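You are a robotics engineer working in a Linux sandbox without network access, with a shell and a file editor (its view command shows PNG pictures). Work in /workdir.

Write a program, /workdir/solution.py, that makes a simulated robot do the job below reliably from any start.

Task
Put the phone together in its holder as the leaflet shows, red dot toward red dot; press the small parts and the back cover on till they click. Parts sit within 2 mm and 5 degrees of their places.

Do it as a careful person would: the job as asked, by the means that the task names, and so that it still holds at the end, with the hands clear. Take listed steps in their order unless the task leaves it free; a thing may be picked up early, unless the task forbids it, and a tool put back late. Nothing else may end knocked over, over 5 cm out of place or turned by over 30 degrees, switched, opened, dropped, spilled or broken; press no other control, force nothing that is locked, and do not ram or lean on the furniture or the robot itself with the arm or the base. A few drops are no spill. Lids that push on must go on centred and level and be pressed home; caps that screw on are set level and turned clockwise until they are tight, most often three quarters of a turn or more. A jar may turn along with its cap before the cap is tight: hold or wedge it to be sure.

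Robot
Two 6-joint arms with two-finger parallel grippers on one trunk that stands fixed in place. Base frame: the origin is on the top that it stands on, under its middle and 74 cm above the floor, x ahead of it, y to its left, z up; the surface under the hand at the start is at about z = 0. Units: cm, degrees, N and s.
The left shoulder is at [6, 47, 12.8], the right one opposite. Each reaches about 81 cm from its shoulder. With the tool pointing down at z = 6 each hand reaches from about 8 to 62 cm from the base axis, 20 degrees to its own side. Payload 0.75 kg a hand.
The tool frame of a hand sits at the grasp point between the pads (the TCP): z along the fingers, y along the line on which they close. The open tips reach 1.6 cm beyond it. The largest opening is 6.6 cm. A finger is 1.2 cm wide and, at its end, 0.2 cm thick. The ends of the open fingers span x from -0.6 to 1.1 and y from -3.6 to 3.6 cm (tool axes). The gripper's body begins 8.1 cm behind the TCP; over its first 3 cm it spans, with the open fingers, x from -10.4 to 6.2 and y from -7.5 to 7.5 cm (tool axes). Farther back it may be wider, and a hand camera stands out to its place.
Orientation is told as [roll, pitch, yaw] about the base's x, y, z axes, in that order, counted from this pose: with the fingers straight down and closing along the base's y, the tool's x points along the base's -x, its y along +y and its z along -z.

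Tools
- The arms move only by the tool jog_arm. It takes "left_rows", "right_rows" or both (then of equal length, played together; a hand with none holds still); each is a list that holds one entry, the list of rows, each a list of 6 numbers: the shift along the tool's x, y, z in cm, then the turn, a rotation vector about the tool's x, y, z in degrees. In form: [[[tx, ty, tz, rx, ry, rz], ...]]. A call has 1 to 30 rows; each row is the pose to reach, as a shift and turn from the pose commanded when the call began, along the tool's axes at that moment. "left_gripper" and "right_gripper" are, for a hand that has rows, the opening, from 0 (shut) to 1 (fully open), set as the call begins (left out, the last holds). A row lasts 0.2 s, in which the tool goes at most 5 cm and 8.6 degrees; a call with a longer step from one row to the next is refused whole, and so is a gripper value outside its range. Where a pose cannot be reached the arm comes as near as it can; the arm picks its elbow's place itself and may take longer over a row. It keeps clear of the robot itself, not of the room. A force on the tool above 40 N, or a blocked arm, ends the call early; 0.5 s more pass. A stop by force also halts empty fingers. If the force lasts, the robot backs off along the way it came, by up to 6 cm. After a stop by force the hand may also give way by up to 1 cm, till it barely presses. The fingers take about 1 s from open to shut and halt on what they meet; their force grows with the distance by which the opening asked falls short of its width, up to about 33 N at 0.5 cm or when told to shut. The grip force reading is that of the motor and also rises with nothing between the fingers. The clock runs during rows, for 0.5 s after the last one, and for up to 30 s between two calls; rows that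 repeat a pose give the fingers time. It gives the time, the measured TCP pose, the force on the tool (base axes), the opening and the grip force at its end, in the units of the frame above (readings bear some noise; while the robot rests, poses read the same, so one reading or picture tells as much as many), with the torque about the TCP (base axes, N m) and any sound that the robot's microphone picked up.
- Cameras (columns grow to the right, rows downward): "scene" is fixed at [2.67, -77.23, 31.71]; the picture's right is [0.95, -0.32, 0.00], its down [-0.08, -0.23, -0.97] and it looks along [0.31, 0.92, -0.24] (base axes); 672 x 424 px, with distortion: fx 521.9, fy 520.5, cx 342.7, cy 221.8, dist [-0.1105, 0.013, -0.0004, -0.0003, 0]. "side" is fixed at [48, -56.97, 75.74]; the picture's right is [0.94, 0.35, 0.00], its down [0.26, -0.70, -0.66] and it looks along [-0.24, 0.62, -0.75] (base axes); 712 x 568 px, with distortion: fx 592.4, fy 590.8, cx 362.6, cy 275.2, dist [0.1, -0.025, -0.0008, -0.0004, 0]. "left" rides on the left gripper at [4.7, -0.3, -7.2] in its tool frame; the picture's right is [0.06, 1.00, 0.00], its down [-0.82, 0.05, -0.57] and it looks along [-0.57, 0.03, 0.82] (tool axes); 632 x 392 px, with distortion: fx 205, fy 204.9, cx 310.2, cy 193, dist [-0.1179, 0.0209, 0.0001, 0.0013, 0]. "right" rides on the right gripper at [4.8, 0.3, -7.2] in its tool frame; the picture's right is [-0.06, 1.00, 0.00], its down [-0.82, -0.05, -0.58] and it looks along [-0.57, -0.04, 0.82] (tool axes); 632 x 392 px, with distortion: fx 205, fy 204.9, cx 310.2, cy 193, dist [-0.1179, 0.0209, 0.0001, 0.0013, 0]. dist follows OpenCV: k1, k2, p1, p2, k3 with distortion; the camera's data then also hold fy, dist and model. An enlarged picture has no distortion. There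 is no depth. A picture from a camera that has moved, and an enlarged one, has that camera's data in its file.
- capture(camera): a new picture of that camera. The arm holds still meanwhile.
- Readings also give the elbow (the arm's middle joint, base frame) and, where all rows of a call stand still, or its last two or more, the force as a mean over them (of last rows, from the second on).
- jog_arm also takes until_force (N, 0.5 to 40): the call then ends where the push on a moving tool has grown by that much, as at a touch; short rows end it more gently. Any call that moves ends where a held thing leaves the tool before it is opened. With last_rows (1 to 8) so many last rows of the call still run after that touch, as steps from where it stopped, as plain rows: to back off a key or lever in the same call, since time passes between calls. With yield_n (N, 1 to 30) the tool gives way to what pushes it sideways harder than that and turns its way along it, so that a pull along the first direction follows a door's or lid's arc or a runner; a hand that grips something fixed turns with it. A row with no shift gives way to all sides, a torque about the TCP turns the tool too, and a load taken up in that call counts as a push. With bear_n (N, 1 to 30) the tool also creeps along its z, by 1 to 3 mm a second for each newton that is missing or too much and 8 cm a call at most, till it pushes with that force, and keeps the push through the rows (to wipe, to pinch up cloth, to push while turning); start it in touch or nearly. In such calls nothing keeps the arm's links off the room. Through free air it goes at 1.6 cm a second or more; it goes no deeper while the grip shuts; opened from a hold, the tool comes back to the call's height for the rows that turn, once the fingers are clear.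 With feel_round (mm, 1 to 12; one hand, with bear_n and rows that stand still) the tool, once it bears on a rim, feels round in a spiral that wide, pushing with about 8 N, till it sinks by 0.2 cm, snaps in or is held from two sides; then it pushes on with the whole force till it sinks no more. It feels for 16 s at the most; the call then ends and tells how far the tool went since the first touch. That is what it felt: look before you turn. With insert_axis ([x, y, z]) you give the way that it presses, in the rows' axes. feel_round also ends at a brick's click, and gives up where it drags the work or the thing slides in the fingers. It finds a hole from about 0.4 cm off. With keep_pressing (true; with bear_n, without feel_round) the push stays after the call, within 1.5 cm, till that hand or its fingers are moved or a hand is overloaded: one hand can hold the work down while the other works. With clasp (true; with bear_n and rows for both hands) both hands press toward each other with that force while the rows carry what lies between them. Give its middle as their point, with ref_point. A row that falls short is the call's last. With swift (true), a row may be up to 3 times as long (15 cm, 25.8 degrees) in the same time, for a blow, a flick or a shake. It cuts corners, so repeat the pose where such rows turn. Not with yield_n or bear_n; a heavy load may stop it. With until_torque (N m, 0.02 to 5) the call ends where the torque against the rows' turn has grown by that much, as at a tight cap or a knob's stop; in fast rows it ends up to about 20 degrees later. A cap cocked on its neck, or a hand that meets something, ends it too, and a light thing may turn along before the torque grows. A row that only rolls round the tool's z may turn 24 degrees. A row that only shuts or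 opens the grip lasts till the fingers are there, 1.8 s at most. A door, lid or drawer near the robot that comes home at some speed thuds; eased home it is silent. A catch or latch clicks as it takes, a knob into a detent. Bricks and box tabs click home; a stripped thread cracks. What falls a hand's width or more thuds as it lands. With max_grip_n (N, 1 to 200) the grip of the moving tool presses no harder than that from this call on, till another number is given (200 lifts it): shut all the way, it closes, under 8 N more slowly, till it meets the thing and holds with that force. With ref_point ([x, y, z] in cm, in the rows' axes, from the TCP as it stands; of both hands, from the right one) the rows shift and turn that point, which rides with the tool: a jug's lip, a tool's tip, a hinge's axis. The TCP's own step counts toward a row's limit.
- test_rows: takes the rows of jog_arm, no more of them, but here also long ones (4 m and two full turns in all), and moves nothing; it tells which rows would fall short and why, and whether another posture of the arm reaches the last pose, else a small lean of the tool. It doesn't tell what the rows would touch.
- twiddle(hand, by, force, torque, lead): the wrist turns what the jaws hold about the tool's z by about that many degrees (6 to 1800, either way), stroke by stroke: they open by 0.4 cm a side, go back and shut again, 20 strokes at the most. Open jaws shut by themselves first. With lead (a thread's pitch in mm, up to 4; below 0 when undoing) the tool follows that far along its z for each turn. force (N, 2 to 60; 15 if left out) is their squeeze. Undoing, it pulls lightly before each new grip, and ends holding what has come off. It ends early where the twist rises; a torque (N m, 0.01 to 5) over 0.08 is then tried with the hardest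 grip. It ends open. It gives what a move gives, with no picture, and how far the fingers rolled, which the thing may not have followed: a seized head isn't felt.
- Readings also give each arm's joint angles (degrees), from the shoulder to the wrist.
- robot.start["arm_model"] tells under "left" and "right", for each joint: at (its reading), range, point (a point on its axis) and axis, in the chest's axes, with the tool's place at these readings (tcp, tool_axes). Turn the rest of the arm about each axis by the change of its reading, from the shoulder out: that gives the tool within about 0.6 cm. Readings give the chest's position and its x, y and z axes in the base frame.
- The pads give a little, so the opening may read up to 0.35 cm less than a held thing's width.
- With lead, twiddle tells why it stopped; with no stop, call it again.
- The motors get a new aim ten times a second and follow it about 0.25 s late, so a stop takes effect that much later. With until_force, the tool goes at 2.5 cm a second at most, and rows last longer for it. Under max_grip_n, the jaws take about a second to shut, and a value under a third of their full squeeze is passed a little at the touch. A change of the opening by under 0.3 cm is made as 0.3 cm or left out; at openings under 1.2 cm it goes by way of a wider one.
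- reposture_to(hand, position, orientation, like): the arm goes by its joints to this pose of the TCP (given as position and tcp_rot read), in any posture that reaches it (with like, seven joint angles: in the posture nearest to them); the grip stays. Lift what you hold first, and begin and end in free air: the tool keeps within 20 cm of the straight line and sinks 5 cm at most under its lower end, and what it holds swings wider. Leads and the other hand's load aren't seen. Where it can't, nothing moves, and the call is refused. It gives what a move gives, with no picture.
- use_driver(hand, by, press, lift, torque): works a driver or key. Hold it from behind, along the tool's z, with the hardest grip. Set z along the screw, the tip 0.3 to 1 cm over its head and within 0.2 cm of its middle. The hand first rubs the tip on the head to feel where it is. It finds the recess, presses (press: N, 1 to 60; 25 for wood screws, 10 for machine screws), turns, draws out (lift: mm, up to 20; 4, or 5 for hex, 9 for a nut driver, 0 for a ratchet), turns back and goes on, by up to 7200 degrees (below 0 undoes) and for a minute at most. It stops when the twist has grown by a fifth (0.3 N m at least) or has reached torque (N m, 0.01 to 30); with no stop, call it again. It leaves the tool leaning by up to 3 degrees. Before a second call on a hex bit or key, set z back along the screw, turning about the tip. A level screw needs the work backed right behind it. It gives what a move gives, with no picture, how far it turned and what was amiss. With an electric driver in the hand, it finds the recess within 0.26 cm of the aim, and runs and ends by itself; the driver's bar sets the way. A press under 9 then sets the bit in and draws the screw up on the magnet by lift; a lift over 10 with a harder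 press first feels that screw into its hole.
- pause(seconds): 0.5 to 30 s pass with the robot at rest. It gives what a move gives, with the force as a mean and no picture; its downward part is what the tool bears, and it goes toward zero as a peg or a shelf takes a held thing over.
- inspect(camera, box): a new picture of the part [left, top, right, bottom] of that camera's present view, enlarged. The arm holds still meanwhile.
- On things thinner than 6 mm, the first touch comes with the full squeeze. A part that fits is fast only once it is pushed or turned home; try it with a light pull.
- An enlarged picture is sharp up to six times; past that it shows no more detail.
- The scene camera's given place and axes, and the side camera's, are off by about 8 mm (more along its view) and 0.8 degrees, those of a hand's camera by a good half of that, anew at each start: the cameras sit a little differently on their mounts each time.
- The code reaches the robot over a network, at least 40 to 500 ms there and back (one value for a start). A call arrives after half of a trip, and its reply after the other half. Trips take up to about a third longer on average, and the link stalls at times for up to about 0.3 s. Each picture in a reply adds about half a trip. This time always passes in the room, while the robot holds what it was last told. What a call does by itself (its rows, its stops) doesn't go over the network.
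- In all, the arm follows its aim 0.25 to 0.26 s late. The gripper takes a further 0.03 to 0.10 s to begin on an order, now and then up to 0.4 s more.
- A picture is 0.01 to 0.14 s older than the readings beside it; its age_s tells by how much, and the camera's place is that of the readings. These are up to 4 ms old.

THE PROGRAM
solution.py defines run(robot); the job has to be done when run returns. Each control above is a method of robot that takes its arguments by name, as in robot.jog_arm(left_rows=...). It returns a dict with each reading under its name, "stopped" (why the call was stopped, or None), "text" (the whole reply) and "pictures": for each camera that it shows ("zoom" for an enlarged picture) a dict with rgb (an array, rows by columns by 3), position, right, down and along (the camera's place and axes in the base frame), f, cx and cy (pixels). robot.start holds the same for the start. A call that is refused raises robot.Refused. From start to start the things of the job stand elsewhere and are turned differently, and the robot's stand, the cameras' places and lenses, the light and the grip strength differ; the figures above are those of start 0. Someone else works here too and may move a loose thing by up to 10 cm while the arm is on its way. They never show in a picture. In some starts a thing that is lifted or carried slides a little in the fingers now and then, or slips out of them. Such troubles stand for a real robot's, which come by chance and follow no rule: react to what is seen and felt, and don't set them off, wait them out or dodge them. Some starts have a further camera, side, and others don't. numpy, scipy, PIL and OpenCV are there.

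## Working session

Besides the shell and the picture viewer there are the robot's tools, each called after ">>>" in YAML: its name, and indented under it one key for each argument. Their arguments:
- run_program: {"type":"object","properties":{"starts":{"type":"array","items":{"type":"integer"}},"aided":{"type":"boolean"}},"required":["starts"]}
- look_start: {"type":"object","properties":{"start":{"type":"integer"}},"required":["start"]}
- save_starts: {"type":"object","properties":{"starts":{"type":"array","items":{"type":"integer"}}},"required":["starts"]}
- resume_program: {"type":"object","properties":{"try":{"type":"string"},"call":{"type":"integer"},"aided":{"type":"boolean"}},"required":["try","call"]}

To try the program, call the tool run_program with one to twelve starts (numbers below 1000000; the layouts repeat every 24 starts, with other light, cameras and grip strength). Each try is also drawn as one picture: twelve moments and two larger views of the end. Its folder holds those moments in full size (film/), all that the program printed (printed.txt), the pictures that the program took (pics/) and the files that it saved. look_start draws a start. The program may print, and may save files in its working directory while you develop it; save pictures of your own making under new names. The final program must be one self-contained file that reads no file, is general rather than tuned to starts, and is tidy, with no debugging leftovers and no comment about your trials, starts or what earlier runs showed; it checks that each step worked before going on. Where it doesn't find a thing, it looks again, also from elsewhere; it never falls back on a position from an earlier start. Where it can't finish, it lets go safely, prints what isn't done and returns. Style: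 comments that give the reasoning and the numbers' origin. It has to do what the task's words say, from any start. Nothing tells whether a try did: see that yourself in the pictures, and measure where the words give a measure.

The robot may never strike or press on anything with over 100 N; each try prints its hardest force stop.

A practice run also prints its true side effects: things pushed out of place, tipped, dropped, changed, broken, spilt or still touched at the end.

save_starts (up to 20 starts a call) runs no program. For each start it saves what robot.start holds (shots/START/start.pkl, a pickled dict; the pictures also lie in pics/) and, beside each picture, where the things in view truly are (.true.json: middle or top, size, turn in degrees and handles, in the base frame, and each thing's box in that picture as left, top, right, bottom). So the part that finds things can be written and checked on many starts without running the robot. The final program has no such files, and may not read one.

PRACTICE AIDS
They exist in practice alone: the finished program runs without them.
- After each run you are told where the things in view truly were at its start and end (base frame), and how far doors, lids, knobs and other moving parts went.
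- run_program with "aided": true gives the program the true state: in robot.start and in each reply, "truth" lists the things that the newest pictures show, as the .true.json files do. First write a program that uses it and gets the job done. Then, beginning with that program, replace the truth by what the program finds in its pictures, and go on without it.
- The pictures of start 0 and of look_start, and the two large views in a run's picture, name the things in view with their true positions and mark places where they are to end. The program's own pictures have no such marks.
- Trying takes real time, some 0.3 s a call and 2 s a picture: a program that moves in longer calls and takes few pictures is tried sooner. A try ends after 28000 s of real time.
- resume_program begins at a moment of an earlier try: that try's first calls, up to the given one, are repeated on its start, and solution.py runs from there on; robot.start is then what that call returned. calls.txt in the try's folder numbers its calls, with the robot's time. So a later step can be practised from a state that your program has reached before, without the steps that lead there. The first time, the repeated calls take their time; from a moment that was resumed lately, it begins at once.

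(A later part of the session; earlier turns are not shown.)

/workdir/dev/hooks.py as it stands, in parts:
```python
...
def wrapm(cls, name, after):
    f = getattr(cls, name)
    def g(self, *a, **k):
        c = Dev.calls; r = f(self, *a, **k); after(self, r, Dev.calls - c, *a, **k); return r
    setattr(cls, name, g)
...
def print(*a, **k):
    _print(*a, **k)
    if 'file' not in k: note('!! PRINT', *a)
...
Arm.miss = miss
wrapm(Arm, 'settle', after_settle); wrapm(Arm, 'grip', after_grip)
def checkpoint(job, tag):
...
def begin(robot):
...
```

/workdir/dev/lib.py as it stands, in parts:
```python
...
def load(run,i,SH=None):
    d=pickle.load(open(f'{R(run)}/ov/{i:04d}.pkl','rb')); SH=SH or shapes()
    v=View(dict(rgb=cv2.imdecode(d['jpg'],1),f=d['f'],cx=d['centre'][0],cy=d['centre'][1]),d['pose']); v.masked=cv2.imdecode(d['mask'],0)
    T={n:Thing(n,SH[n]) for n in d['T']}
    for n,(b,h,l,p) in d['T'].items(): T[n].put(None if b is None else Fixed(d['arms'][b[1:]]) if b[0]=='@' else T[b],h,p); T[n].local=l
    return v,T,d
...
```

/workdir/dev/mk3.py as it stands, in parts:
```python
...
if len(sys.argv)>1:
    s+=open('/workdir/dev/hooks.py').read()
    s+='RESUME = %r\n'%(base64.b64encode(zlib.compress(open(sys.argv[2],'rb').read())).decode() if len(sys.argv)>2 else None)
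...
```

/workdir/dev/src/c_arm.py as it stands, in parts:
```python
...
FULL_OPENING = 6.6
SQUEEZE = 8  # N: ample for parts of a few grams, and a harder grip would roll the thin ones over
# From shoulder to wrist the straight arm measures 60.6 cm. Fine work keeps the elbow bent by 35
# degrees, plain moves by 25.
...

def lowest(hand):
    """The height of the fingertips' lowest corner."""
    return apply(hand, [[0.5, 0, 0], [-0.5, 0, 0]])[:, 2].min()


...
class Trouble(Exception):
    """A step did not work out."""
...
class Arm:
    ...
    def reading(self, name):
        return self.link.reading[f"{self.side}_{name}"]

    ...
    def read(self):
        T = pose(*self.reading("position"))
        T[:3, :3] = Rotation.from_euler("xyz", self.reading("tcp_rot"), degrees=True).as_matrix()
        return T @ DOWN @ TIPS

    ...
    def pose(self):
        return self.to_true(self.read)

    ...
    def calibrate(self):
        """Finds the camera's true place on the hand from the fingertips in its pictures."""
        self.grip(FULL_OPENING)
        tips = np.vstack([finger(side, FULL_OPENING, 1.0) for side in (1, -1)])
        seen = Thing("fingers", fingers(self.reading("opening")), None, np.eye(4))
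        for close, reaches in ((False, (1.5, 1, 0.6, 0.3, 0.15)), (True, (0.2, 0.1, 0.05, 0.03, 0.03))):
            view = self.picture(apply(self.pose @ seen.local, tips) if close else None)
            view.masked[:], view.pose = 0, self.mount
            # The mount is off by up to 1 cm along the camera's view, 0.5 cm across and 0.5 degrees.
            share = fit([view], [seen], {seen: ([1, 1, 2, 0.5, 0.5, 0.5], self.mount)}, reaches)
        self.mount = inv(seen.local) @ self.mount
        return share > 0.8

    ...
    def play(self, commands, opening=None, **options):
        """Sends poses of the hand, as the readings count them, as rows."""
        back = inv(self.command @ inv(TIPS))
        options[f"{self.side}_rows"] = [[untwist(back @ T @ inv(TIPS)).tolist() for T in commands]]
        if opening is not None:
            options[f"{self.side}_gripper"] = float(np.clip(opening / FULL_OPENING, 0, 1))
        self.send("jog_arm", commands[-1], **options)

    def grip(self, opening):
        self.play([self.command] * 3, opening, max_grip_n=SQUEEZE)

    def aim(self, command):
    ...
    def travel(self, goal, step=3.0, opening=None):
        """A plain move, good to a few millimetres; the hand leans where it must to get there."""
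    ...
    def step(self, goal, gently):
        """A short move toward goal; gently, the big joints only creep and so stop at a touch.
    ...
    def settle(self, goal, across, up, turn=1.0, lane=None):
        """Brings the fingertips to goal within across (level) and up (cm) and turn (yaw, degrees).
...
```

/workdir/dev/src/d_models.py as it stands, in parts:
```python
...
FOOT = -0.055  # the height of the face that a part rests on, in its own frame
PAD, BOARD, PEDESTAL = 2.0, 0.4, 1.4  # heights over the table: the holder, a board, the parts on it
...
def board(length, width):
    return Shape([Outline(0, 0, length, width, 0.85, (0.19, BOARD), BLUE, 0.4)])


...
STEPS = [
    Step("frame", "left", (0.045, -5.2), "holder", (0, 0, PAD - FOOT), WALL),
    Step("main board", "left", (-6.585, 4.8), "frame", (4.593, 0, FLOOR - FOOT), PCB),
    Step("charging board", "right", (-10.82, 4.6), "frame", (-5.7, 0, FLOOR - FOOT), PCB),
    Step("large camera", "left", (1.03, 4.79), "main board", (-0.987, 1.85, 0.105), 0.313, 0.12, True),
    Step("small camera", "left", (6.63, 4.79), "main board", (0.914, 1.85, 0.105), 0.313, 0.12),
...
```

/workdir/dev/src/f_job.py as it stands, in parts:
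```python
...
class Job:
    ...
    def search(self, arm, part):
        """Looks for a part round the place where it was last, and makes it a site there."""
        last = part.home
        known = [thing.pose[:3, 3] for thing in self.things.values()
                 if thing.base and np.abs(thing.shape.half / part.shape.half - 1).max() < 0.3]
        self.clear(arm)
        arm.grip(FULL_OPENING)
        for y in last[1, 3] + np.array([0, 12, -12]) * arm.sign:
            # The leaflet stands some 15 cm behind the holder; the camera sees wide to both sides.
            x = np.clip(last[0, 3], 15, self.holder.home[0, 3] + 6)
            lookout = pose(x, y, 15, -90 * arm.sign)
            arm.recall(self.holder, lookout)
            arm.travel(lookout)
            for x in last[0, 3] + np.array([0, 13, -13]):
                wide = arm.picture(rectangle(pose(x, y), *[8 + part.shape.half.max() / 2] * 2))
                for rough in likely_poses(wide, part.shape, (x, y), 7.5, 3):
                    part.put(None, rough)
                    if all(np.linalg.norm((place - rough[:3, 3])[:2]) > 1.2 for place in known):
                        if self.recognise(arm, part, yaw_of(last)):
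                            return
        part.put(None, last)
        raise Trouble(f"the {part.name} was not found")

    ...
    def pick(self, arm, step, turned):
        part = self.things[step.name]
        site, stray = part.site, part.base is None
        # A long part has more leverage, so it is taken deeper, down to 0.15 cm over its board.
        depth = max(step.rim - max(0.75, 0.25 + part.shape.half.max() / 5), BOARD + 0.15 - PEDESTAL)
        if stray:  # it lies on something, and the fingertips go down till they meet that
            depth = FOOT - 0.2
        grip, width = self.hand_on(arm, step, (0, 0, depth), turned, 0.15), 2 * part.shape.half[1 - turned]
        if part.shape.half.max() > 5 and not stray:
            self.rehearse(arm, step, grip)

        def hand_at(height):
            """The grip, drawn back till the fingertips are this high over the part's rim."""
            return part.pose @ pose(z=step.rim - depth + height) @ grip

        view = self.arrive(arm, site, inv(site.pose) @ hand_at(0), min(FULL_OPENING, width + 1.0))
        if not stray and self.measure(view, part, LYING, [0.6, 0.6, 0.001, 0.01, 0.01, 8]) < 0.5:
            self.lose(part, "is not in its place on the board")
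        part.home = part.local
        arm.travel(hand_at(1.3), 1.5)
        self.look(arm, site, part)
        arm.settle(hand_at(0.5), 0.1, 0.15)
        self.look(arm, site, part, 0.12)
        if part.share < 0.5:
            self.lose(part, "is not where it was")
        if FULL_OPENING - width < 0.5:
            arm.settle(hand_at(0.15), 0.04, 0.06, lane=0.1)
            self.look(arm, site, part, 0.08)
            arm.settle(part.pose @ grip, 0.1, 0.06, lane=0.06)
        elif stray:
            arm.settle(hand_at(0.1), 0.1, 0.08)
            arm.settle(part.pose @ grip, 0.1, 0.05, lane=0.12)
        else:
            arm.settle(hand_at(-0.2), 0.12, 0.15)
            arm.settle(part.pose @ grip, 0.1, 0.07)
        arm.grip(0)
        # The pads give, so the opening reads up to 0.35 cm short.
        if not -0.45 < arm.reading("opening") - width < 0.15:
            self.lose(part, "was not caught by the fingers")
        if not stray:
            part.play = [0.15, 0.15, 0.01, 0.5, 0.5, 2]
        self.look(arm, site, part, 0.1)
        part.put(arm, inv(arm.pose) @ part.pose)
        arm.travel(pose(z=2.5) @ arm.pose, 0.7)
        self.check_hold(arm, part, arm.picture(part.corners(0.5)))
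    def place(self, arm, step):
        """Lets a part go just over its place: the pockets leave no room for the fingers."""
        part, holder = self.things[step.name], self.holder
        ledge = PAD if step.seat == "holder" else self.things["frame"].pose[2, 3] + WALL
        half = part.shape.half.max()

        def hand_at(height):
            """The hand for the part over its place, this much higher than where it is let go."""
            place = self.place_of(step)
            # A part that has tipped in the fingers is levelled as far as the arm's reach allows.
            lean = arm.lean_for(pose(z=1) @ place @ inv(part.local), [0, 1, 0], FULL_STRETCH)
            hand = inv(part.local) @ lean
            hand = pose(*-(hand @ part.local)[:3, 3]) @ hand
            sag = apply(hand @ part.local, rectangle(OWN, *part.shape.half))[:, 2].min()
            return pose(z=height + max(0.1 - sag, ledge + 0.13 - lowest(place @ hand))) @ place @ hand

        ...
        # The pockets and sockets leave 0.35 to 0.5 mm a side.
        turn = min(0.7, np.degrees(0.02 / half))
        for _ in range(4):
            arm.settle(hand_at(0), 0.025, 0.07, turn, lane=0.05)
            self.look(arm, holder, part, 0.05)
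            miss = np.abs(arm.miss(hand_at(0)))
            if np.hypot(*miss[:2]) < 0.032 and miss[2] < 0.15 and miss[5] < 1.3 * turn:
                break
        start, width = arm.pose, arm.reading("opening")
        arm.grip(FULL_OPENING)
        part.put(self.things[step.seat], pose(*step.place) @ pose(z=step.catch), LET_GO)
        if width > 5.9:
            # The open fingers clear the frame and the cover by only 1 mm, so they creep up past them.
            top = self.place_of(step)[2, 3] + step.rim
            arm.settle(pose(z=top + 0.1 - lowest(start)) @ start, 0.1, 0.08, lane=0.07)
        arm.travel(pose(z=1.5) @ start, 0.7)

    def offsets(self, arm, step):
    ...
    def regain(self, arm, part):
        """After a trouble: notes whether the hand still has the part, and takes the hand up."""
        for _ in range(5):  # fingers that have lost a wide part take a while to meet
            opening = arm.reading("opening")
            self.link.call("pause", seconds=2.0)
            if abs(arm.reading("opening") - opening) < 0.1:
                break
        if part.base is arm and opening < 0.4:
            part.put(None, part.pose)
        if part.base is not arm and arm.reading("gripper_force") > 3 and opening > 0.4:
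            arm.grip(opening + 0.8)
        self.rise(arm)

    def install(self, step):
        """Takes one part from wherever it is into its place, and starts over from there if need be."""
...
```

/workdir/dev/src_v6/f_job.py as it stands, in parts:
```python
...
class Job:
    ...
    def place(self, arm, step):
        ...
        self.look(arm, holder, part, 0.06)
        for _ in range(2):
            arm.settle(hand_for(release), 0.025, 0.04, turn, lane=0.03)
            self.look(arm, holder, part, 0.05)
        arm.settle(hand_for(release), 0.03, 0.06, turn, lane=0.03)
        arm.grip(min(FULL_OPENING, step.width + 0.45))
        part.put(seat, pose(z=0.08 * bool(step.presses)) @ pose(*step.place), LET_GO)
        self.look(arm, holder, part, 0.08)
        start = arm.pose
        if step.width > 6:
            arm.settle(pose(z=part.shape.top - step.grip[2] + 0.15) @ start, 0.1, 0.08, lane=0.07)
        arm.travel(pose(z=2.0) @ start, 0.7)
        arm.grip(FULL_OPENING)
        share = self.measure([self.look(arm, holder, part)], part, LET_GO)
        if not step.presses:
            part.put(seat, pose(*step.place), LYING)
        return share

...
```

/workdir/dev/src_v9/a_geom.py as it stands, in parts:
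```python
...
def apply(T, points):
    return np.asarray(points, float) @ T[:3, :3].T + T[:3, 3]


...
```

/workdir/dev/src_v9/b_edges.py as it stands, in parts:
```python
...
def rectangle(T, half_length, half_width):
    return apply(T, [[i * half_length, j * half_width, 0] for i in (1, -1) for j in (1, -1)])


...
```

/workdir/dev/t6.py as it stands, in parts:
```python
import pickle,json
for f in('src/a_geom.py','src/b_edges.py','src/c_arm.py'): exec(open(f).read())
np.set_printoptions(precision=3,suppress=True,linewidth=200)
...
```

```bash
cd /workdir/dev; python3 - <<'EOF'
def sub(path, old, new):
    s=open(path).read(); assert s.count(old)==1, (path, old, s.count(old)); open(path,'w').write(s.replace(old,new))
J='src/f_job.py'; A='src/c_arm.py'
sub(A,"SQUEEZE = 8  # N: ample for parts of a few grams, and a harder grip would roll the thin ones over\n","")
sub(A,'''def lowest(hand):
    """The height of the fingertips' lowest corner."""
    return apply(hand, [[0.5, 0, 0], [-0.5, 0, 0]])[:, 2].min()''','''def lowest(hand, opening=0.0):
    """The height of the fingertips' lowest corner."""
    return rectangle(hand, 0.5, opening / 2)[:, 2].min()''')
sub(A,'''    def grip(self, opening):
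        self.play([self.command] * 3, opening, max_grip_n=SQUEEZE)
''','''    def shut(self, squeeze=15):
        self.play([self.command] * 3, 0, max_grip_n=squeeze)

    def open(self, opening=FULL_OPENING):
        """Opens the fingers and checks that they did.

        A change of under 0.3 cm may be left out; a harder squeeze first makes it a bigger one.
        """
        for again in (False, True):
            if again:
                self.shut(30)
            self.play([self.command] * 3, opening)
            if self.reading("opening") > min(opening, FULL_OPENING) - 0.15:
                return
        raise Trouble(f"the {self.side} fingers do not open")
''')
s=open(A).read().replace("self.grip(FULL_OPENING)","self.open()"); open(A,'w').write(s)
s=open(J).read().replace("arm.grip(FULL_OPENING)","arm.open()"); open(J,'w').write(s)
sub(J,"""        # A long part has more leverage, so it is taken deeper, down to 0.15 cm over its board.
        depth = max(step.rim - max(0.75, 0.25 + part.shape.half.max() / 5), BOARD + 0.15 - PEDESTAL)
        if stray:  # it lies on something, and the fingertips go down till they meet that
            depth = FOOT - 0.2
""","""        # A long part has more leverage, so it is taken deeper. The fingertips stay 0.2 cm over the
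        # board, since rubbing on that shakes the small parts off their pedestals.
        depth = max(step.rim - max(0.75, 0.25 + part.shape.half.max() / 5), BOARD + 0.2 - PEDESTAL)
        if stray:  # it lies on something; for a thin one the fingertips go down till they meet that
            depth = FOOT + (0.08 if step.rim > 0.2 else -0.2)
""")
sub(J,"""            arm.settle(part.pose @ grip, 0.1, 0.06, lane=0.06)
        elif stray:
            arm.settle(hand_at(0.1), 0.1, 0.08)
            arm.settle(part.pose @ grip, 0.1, 0.05, lane=0.12)
        else:
            arm.settle(hand_at(-0.2), 0.12, 0.15)
            arm.settle(part.pose @ grip, 0.1, 0.07)
        arm.grip(0)
""","""            arm.settle(hand_at(-0.2), 0.1, 0.08, lane=0.06)
        for height in np.arange(step.rim - depth - 0.2, 0.25, -0.45):
            arm.settle(pose(z=height) @ part.pose @ grip, 0.12, 0.15)
        arm.settle(part.pose @ grip, 0.1, 0.06, lane=0.12 if stray else None)
        # A hard squeeze would roll a narrow part over.
        arm.shut(15 if width > 5 else 7)
""")
sub(J,"""        if FULL_OPENING - width < 0.5:
            arm.settle(hand_at(0.15)""","""        if stray:
            arm.settle(hand_at(0.15), 0.1, 0.08)
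        if FULL_OPENING - width < 0.5:
            arm.settle(hand_at(0.15)""")
sub(J,"""        half = part.shape.half.max()

""","""        half, width = part.shape.half.max(), arm.reading("opening")
        opening = min(width + 1.5, FULL_OPENING)

""")
sub(J,"ledge + 0.13 - lowest(place @ hand))","ledge + 0.13 - lowest(place @ hand, opening))")
sub(J,"""        start, width = arm.pose, arm.reading("opening")
        arm.open()
""","""        start = arm.pose
        arm.open(opening)
""")
sub(J,"""top + 0.1 - lowest(start)) @ start, 0.1, 0.08, lane=0.07)
        arm.travel(pose(z=1.5) @ start, 0.7)
""","""top + 0.1 - lowest(start, opening)) @ start, 0.1, 0.08, lane=0.07)
        arm.travel(pose(z=1.5) @ start, 0.7)
        arm.open()
""")
sub(J,"        arm.grip(0)\n        arm.settle(pose(z=0.5)","        arm.shut()\n        arm.settle(pose(z=0.5)")
sub(J,"arm.grip(opening + 0.8)","arm.open(opening + 0.8)")
sub('hooks.py',"wrapm(Arm, 'grip', after_grip)","wrapm(Arm, 'shut', after_grip); wrapm(Arm, 'open', after_grip)")
EOF
grep -n "grip(" src/*.py
cat > r2.py <<'EOF'
def run(robot):
    job=begin(robot); arm=job.arms['left']
    job.install(STEPS[0]); print('ok')
EOF
python3 mk3.py r2.py ../runs/101_start0/cp_67.pkl
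```

```text
(no output)
```

>>> resume_program:
  try: "101_start0"
  call: 67

```text
start 0: the program ran to its end; ended at 222 s after 62 calls; force stops 0; side effects: none; picture: runs/102_start0/film.png
truly, at the start (base frame, cm): phone frame middle [28.1, 29.3, 1.8], turned -79.0 degrees; main board middle [36.6, 37.7, 1.5], turned -79.0 degrees; charging board middle [33.8, -10.2, 1.6], turned -84.0 degrees; phone battery middle [25.6, -30.5, 1.6], turned -84.0 degrees; large camera middle [38.1, 30.3, 1.6], turned -79.0 degrees; small camera middle [39.1, 24.8, 1.6], turned -79.0 degrees; loudspeaker middle [32.0, -15.8, 1.6], turned -84.0 degrees; vibration motor middle [36.8, -15.3, 1.6], turned -84.0 degrees; board shield middle [37.8, -25.9, 1.4], turned -84.0 degrees; connector strip middle [33.0, -26.3, 1.3], turned -84.0 degrees; back cover middle [24.2, -16.8, 1.5], turned -84.0 degrees; blue parts board middle [30.3, -21.4, 0.7], turned -84.0 degrees; blue parts board middle [33.2, 30.4, 0.7], turned -79.0 degrees; leaflet middle [62.0, 4.0, 13.3], turned -87.0 degrees
truly, at the end (base frame, cm): phone frame middle [28.9, 8.5, 2.4], turned -90.0 degrees; main board middle [36.6, 37.7, 1.5], turned -79.0 degrees; charging board middle [33.8, -10.2, 1.6], turned -84.0 degrees; phone battery middle [25.6, -30.5, 1.6], turned -84.0 degrees; large camera middle [38.0, 30.3, 1.6], turned -79.0 degrees; small camera middle [39.0, 24.8, 1.6], turned -79.0 degrees; loudspeaker middle [32.0, -15.8, 1.6], turned -84.0 degrees; vibration motor middle [36.8, -15.3, 1.6], turned -84.0 degrees; board shield middle [37.8, -25.9, 1.4], turned -84.0 degrees; connector strip middle [33.0, -26.3, 1.3], turned -84.0 degrees; back cover middle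 [24.2, -16.8, 1.5], turned -84.0 degrees; blue parts board middle [33.2, 30.4, 0.7], turned -79.0 degrees; blue parts board middle [30.3, -21.4, 0.7], turned -84.0 degrees; leaflet middle [62.0, 4.0, 13.3], turned -87.0 degrees
ok
```

```bash
cd /workdir/runs; grep -v trace 102_start0/log.txt | cut -c1-200; grep -B1 -A1 "z 2.9" 102_start0/log.txt | cut -c1-600
```

```text
[67 99s] == checkpoint 67 place frame cpu 0
[72 106s]   measure frame in hand 0 share 0.99 off [ 0.   -0.    0.    0.09 -0.6   0.01] local [ 0.01 -0.02 -0.81]
[75 109s]   measure frame in hand 1 share 0.99 off [ 0.   -0.    0.    0.09 -0.6   0.01] local [ 0.01 -0.02 -0.81]
[75 109s]   look left holder 2 share 0.78 shift [ 0.13  0.18 -0.49] turn [ 1.85 -3.6  -2.91] z 3.50
[77 111s]   settle True 2 calls [0.1  0.15] {} z 2.51 miss [ 0.    0.08 -0.11] [-0.1  0.2 -0. ] F [0.1, -0.1, 0.0]
[79 112s]   measure frame in hand 3 share 0.99 off [ 0.   -0.    0.    0.12 -0.6   0.01] local [ 0.01 -0.02 -0.81]
[79 112s]   look left holder 4 share 0.96 shift [ 0.11  0.18 -0.48] turn [ 1.86 -3.6  -2.94] z 2.38
[83 122s]   settle True 4 calls [0.03 0.07 0.16] {'lane': 0.05} z 2.21 miss [-0.01  0.01  0.03] [-0.1  0.1 -0.1] F [-0.7, 1.9, -1.0]
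[85 123s]   measure frame in hand 5 share 0.99 off [ 0.   -0.    0.    0.11 -0.62 -0.  ] local [ 0.01 -0.02 -0.81]
[85 123s]   look left holder 6 share 0.73 shift [ 0.1   0.18 -0.49] turn [ 1.86 -3.6  -2.95] z 2.20
[87 125s]   settle True 2 calls [0.03 0.07 0.16] {'lane': 0.05} z 2.21 miss [ 0.02  0.01 -0.04] [-0.  0.  0.] F [1.2, -0.9, -0.5]
[89 126s]   measure frame in hand 7 share 0.99 off [ 0.   -0.    0.    0.1  -0.61  0.01] local [ 0.01 -0.02 -0.81]
[89 126s]   look left holder 8 share 0.77 shift [ 0.1   0.18 -0.48] turn [ 1.86 -3.6  -2.95] z 2.16
[91 130s]   grip (30,) {} 6.31 31.5
[92 131s]   grip (6.6,) {} 6.61 0.0
[125 218s]   settle True 33 calls [0.1  0.08] {'lane': 0.07} z 3.01 miss [ 0.03 -0.01 -0.08] [0.1 0.1 0.1] F [0.7, -1.0, -0.6]
[127 221s]   grip () {} 6.61 0.2
[127 221s] == checkpoint 127 seat frame cpu 1
[129 222s]   look left holder 9 share 0.90 shift [ 0.11  0.21 -0.46] turn [ 1.87 -3.56 -2.87] z 3.41 | fram 0.99 [0 0 0]
[129 222s]   measure frame in holder 10 share 0.97 off [ 0.03  0.03 -0.01  0.04 -0.   -0.11] local [0.03 0.03 2.04]
[129 222s]   OFFSETS frame share 0.97 off [ 0.03  0.03 -0.01  0.04 -0.   -0.11]
[129 222s] !! PRINT ok
```

```bash
cd /workdir/runs; grep -v trace 101_start17/log.txt | cut -c1-200 | tail -32 | head -22; python3 - <<'EOF'
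import pickle,numpy as np,glob
np.set_printoptions(precision=1,suppress=True)
for f in sorted(glob.glob('/workdir/runs/101_start17/cp_*.pkl'),key=lambda s:int(s.split('_')[-1][:-4])):
    c=pickle.load(open(f,'rb')); print(f[-10:],c['A']['left']['command'][:3,3],c['A']['left']['command'][:3,2],c['A']['left']['command'][:3,0])
EOF
```

```text
[141 186s]    REPLY jog_arm None ['hardest press of base, trunk or arm so far: 42 N']
[141 186s]   grip (6.6,) {} 6.37 9.2
[142 188s]    REPLY jog_arm stopped in row 3 (left hand): the arm was blocked (upper arm on something outside); the commanded pose is now the measured one ['the left upper arm leant on something, up t
[142 188s] !! PRINT Trying again, since the left arm was stopped: stopped in row 3 (left hand): the arm was blocked (upper arm on something outside); the commanded pose is now the measured one.
[143 190s]    REPLY pause None ['the left upper arm leant on something, up to 8 N', 'hardest press of base, trunk or arm so far: 44 N']
[144 192s]    REPLY jog_arm None ['hardest press of base, trunk or arm so far: 44 N']
[144 192s]   grip (7.17,) {} 6.37 9.4
[144 192s] == checkpoint 144 search frame cpu 7
[145 193s]    REPLY jog_arm None ['hardest press of base, trunk or arm so far: 44 N']
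[145 193s]   grip (6.6,) {} 6.37 8.4
[146 194s]    REPLY jog_arm stopped in row 3 (left hand): the arm was blocked (upper arm on something outside); the commanded pose is now the measured one ['the left upper arm leant on something, up t
[146 194s] !! PRINT Trying again, since the left arm was stopped: stopped in row 3 (left hand): the arm was blocked (upper arm on something outside); the commanded pose is now the measured one.
[147 197s]    REPLY pause None ['the left upper arm leant on something, up to 8 N', 'hardest press of base, trunk or arm so far: 45 N']
[148 198s]    REPLY jog_arm None ['hardest press of base, trunk or arm so far: 45 N']
[148 198s]   grip (7.17,) {} 6.37 9.0
[148 198s] == checkpoint 148 search frame cpu 7
[149 199s]    REPLY jog_arm None ['hardest press of base, trunk or arm so far: 45 N']
[149 199s]   grip (6.6,) {} 6.37 8.9
[150 201s]    REPLY jog_arm stopped in row 3 (left hand): the arm was blocked (upper arm on something outside); the commanded pose is now the measured one ['the left upper arm leant on something, up t
[150 201s] !! PRINT Trying again, since the left arm was stopped: stopped in row 3 (left hand): the arm was blocked (upper arm on something outside); the commanded pose is now the measured one.
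[151 203s]    REPLY pause None ['the left upper arm leant on something, up to 40 N', 'hardest press of base, trunk or arm so far: 47 N']
[152 205s]    REPLY jog_arm None ['hardest press of base, trunk or arm so far: 47 N']
/cp_24.pkl [28.  42.1 22.2] [ 0. -0.  1.] [ 1.  0. -0.]
/cp_86.pkl [19.8 23.2  3.9] [ 0. -0.  1.] [-0.3 -0.9 -0. ]
/cp_96.pkl [29.5 -1.1  8. ] [ 0.1 -0.   1. ] [-0. -1. -0.]
cp_105.pkl [29.5 -1.1  8. ] [ 0.1 -0.   1. ] [-0. -1. -0.]
cp_118.pkl [19.7 23.4  6.7] [ 0. -0.  1.] [-0.3 -0.9 -0. ]
cp_136.pkl [19.5 28.9 14.5] [ 0. -0.  1.] [ 0. -1. -0.]
cp_140.pkl [19.3 28.7 14.5] [ 0. -0.  1.] [ 0. -1. -0.]
cp_144.pkl [19.1 28.8 14.3] [ 0. -0.  1.] [ 0.1 -1.  -0. ]
cp_148.pkl [18.8 28.7 14.3] [ 0. -0.  1.] [ 0.1 -1.  -0. ]
cp_152.pkl [18.9 28.6 14.2] [ 0. -0.  1.] [ 0.1 -1.  -0. ]
cp_154.pkl [18.7 28.5 14.1] [ 0. -0.  1.] [ 0.1 -1.  -0. ]
```

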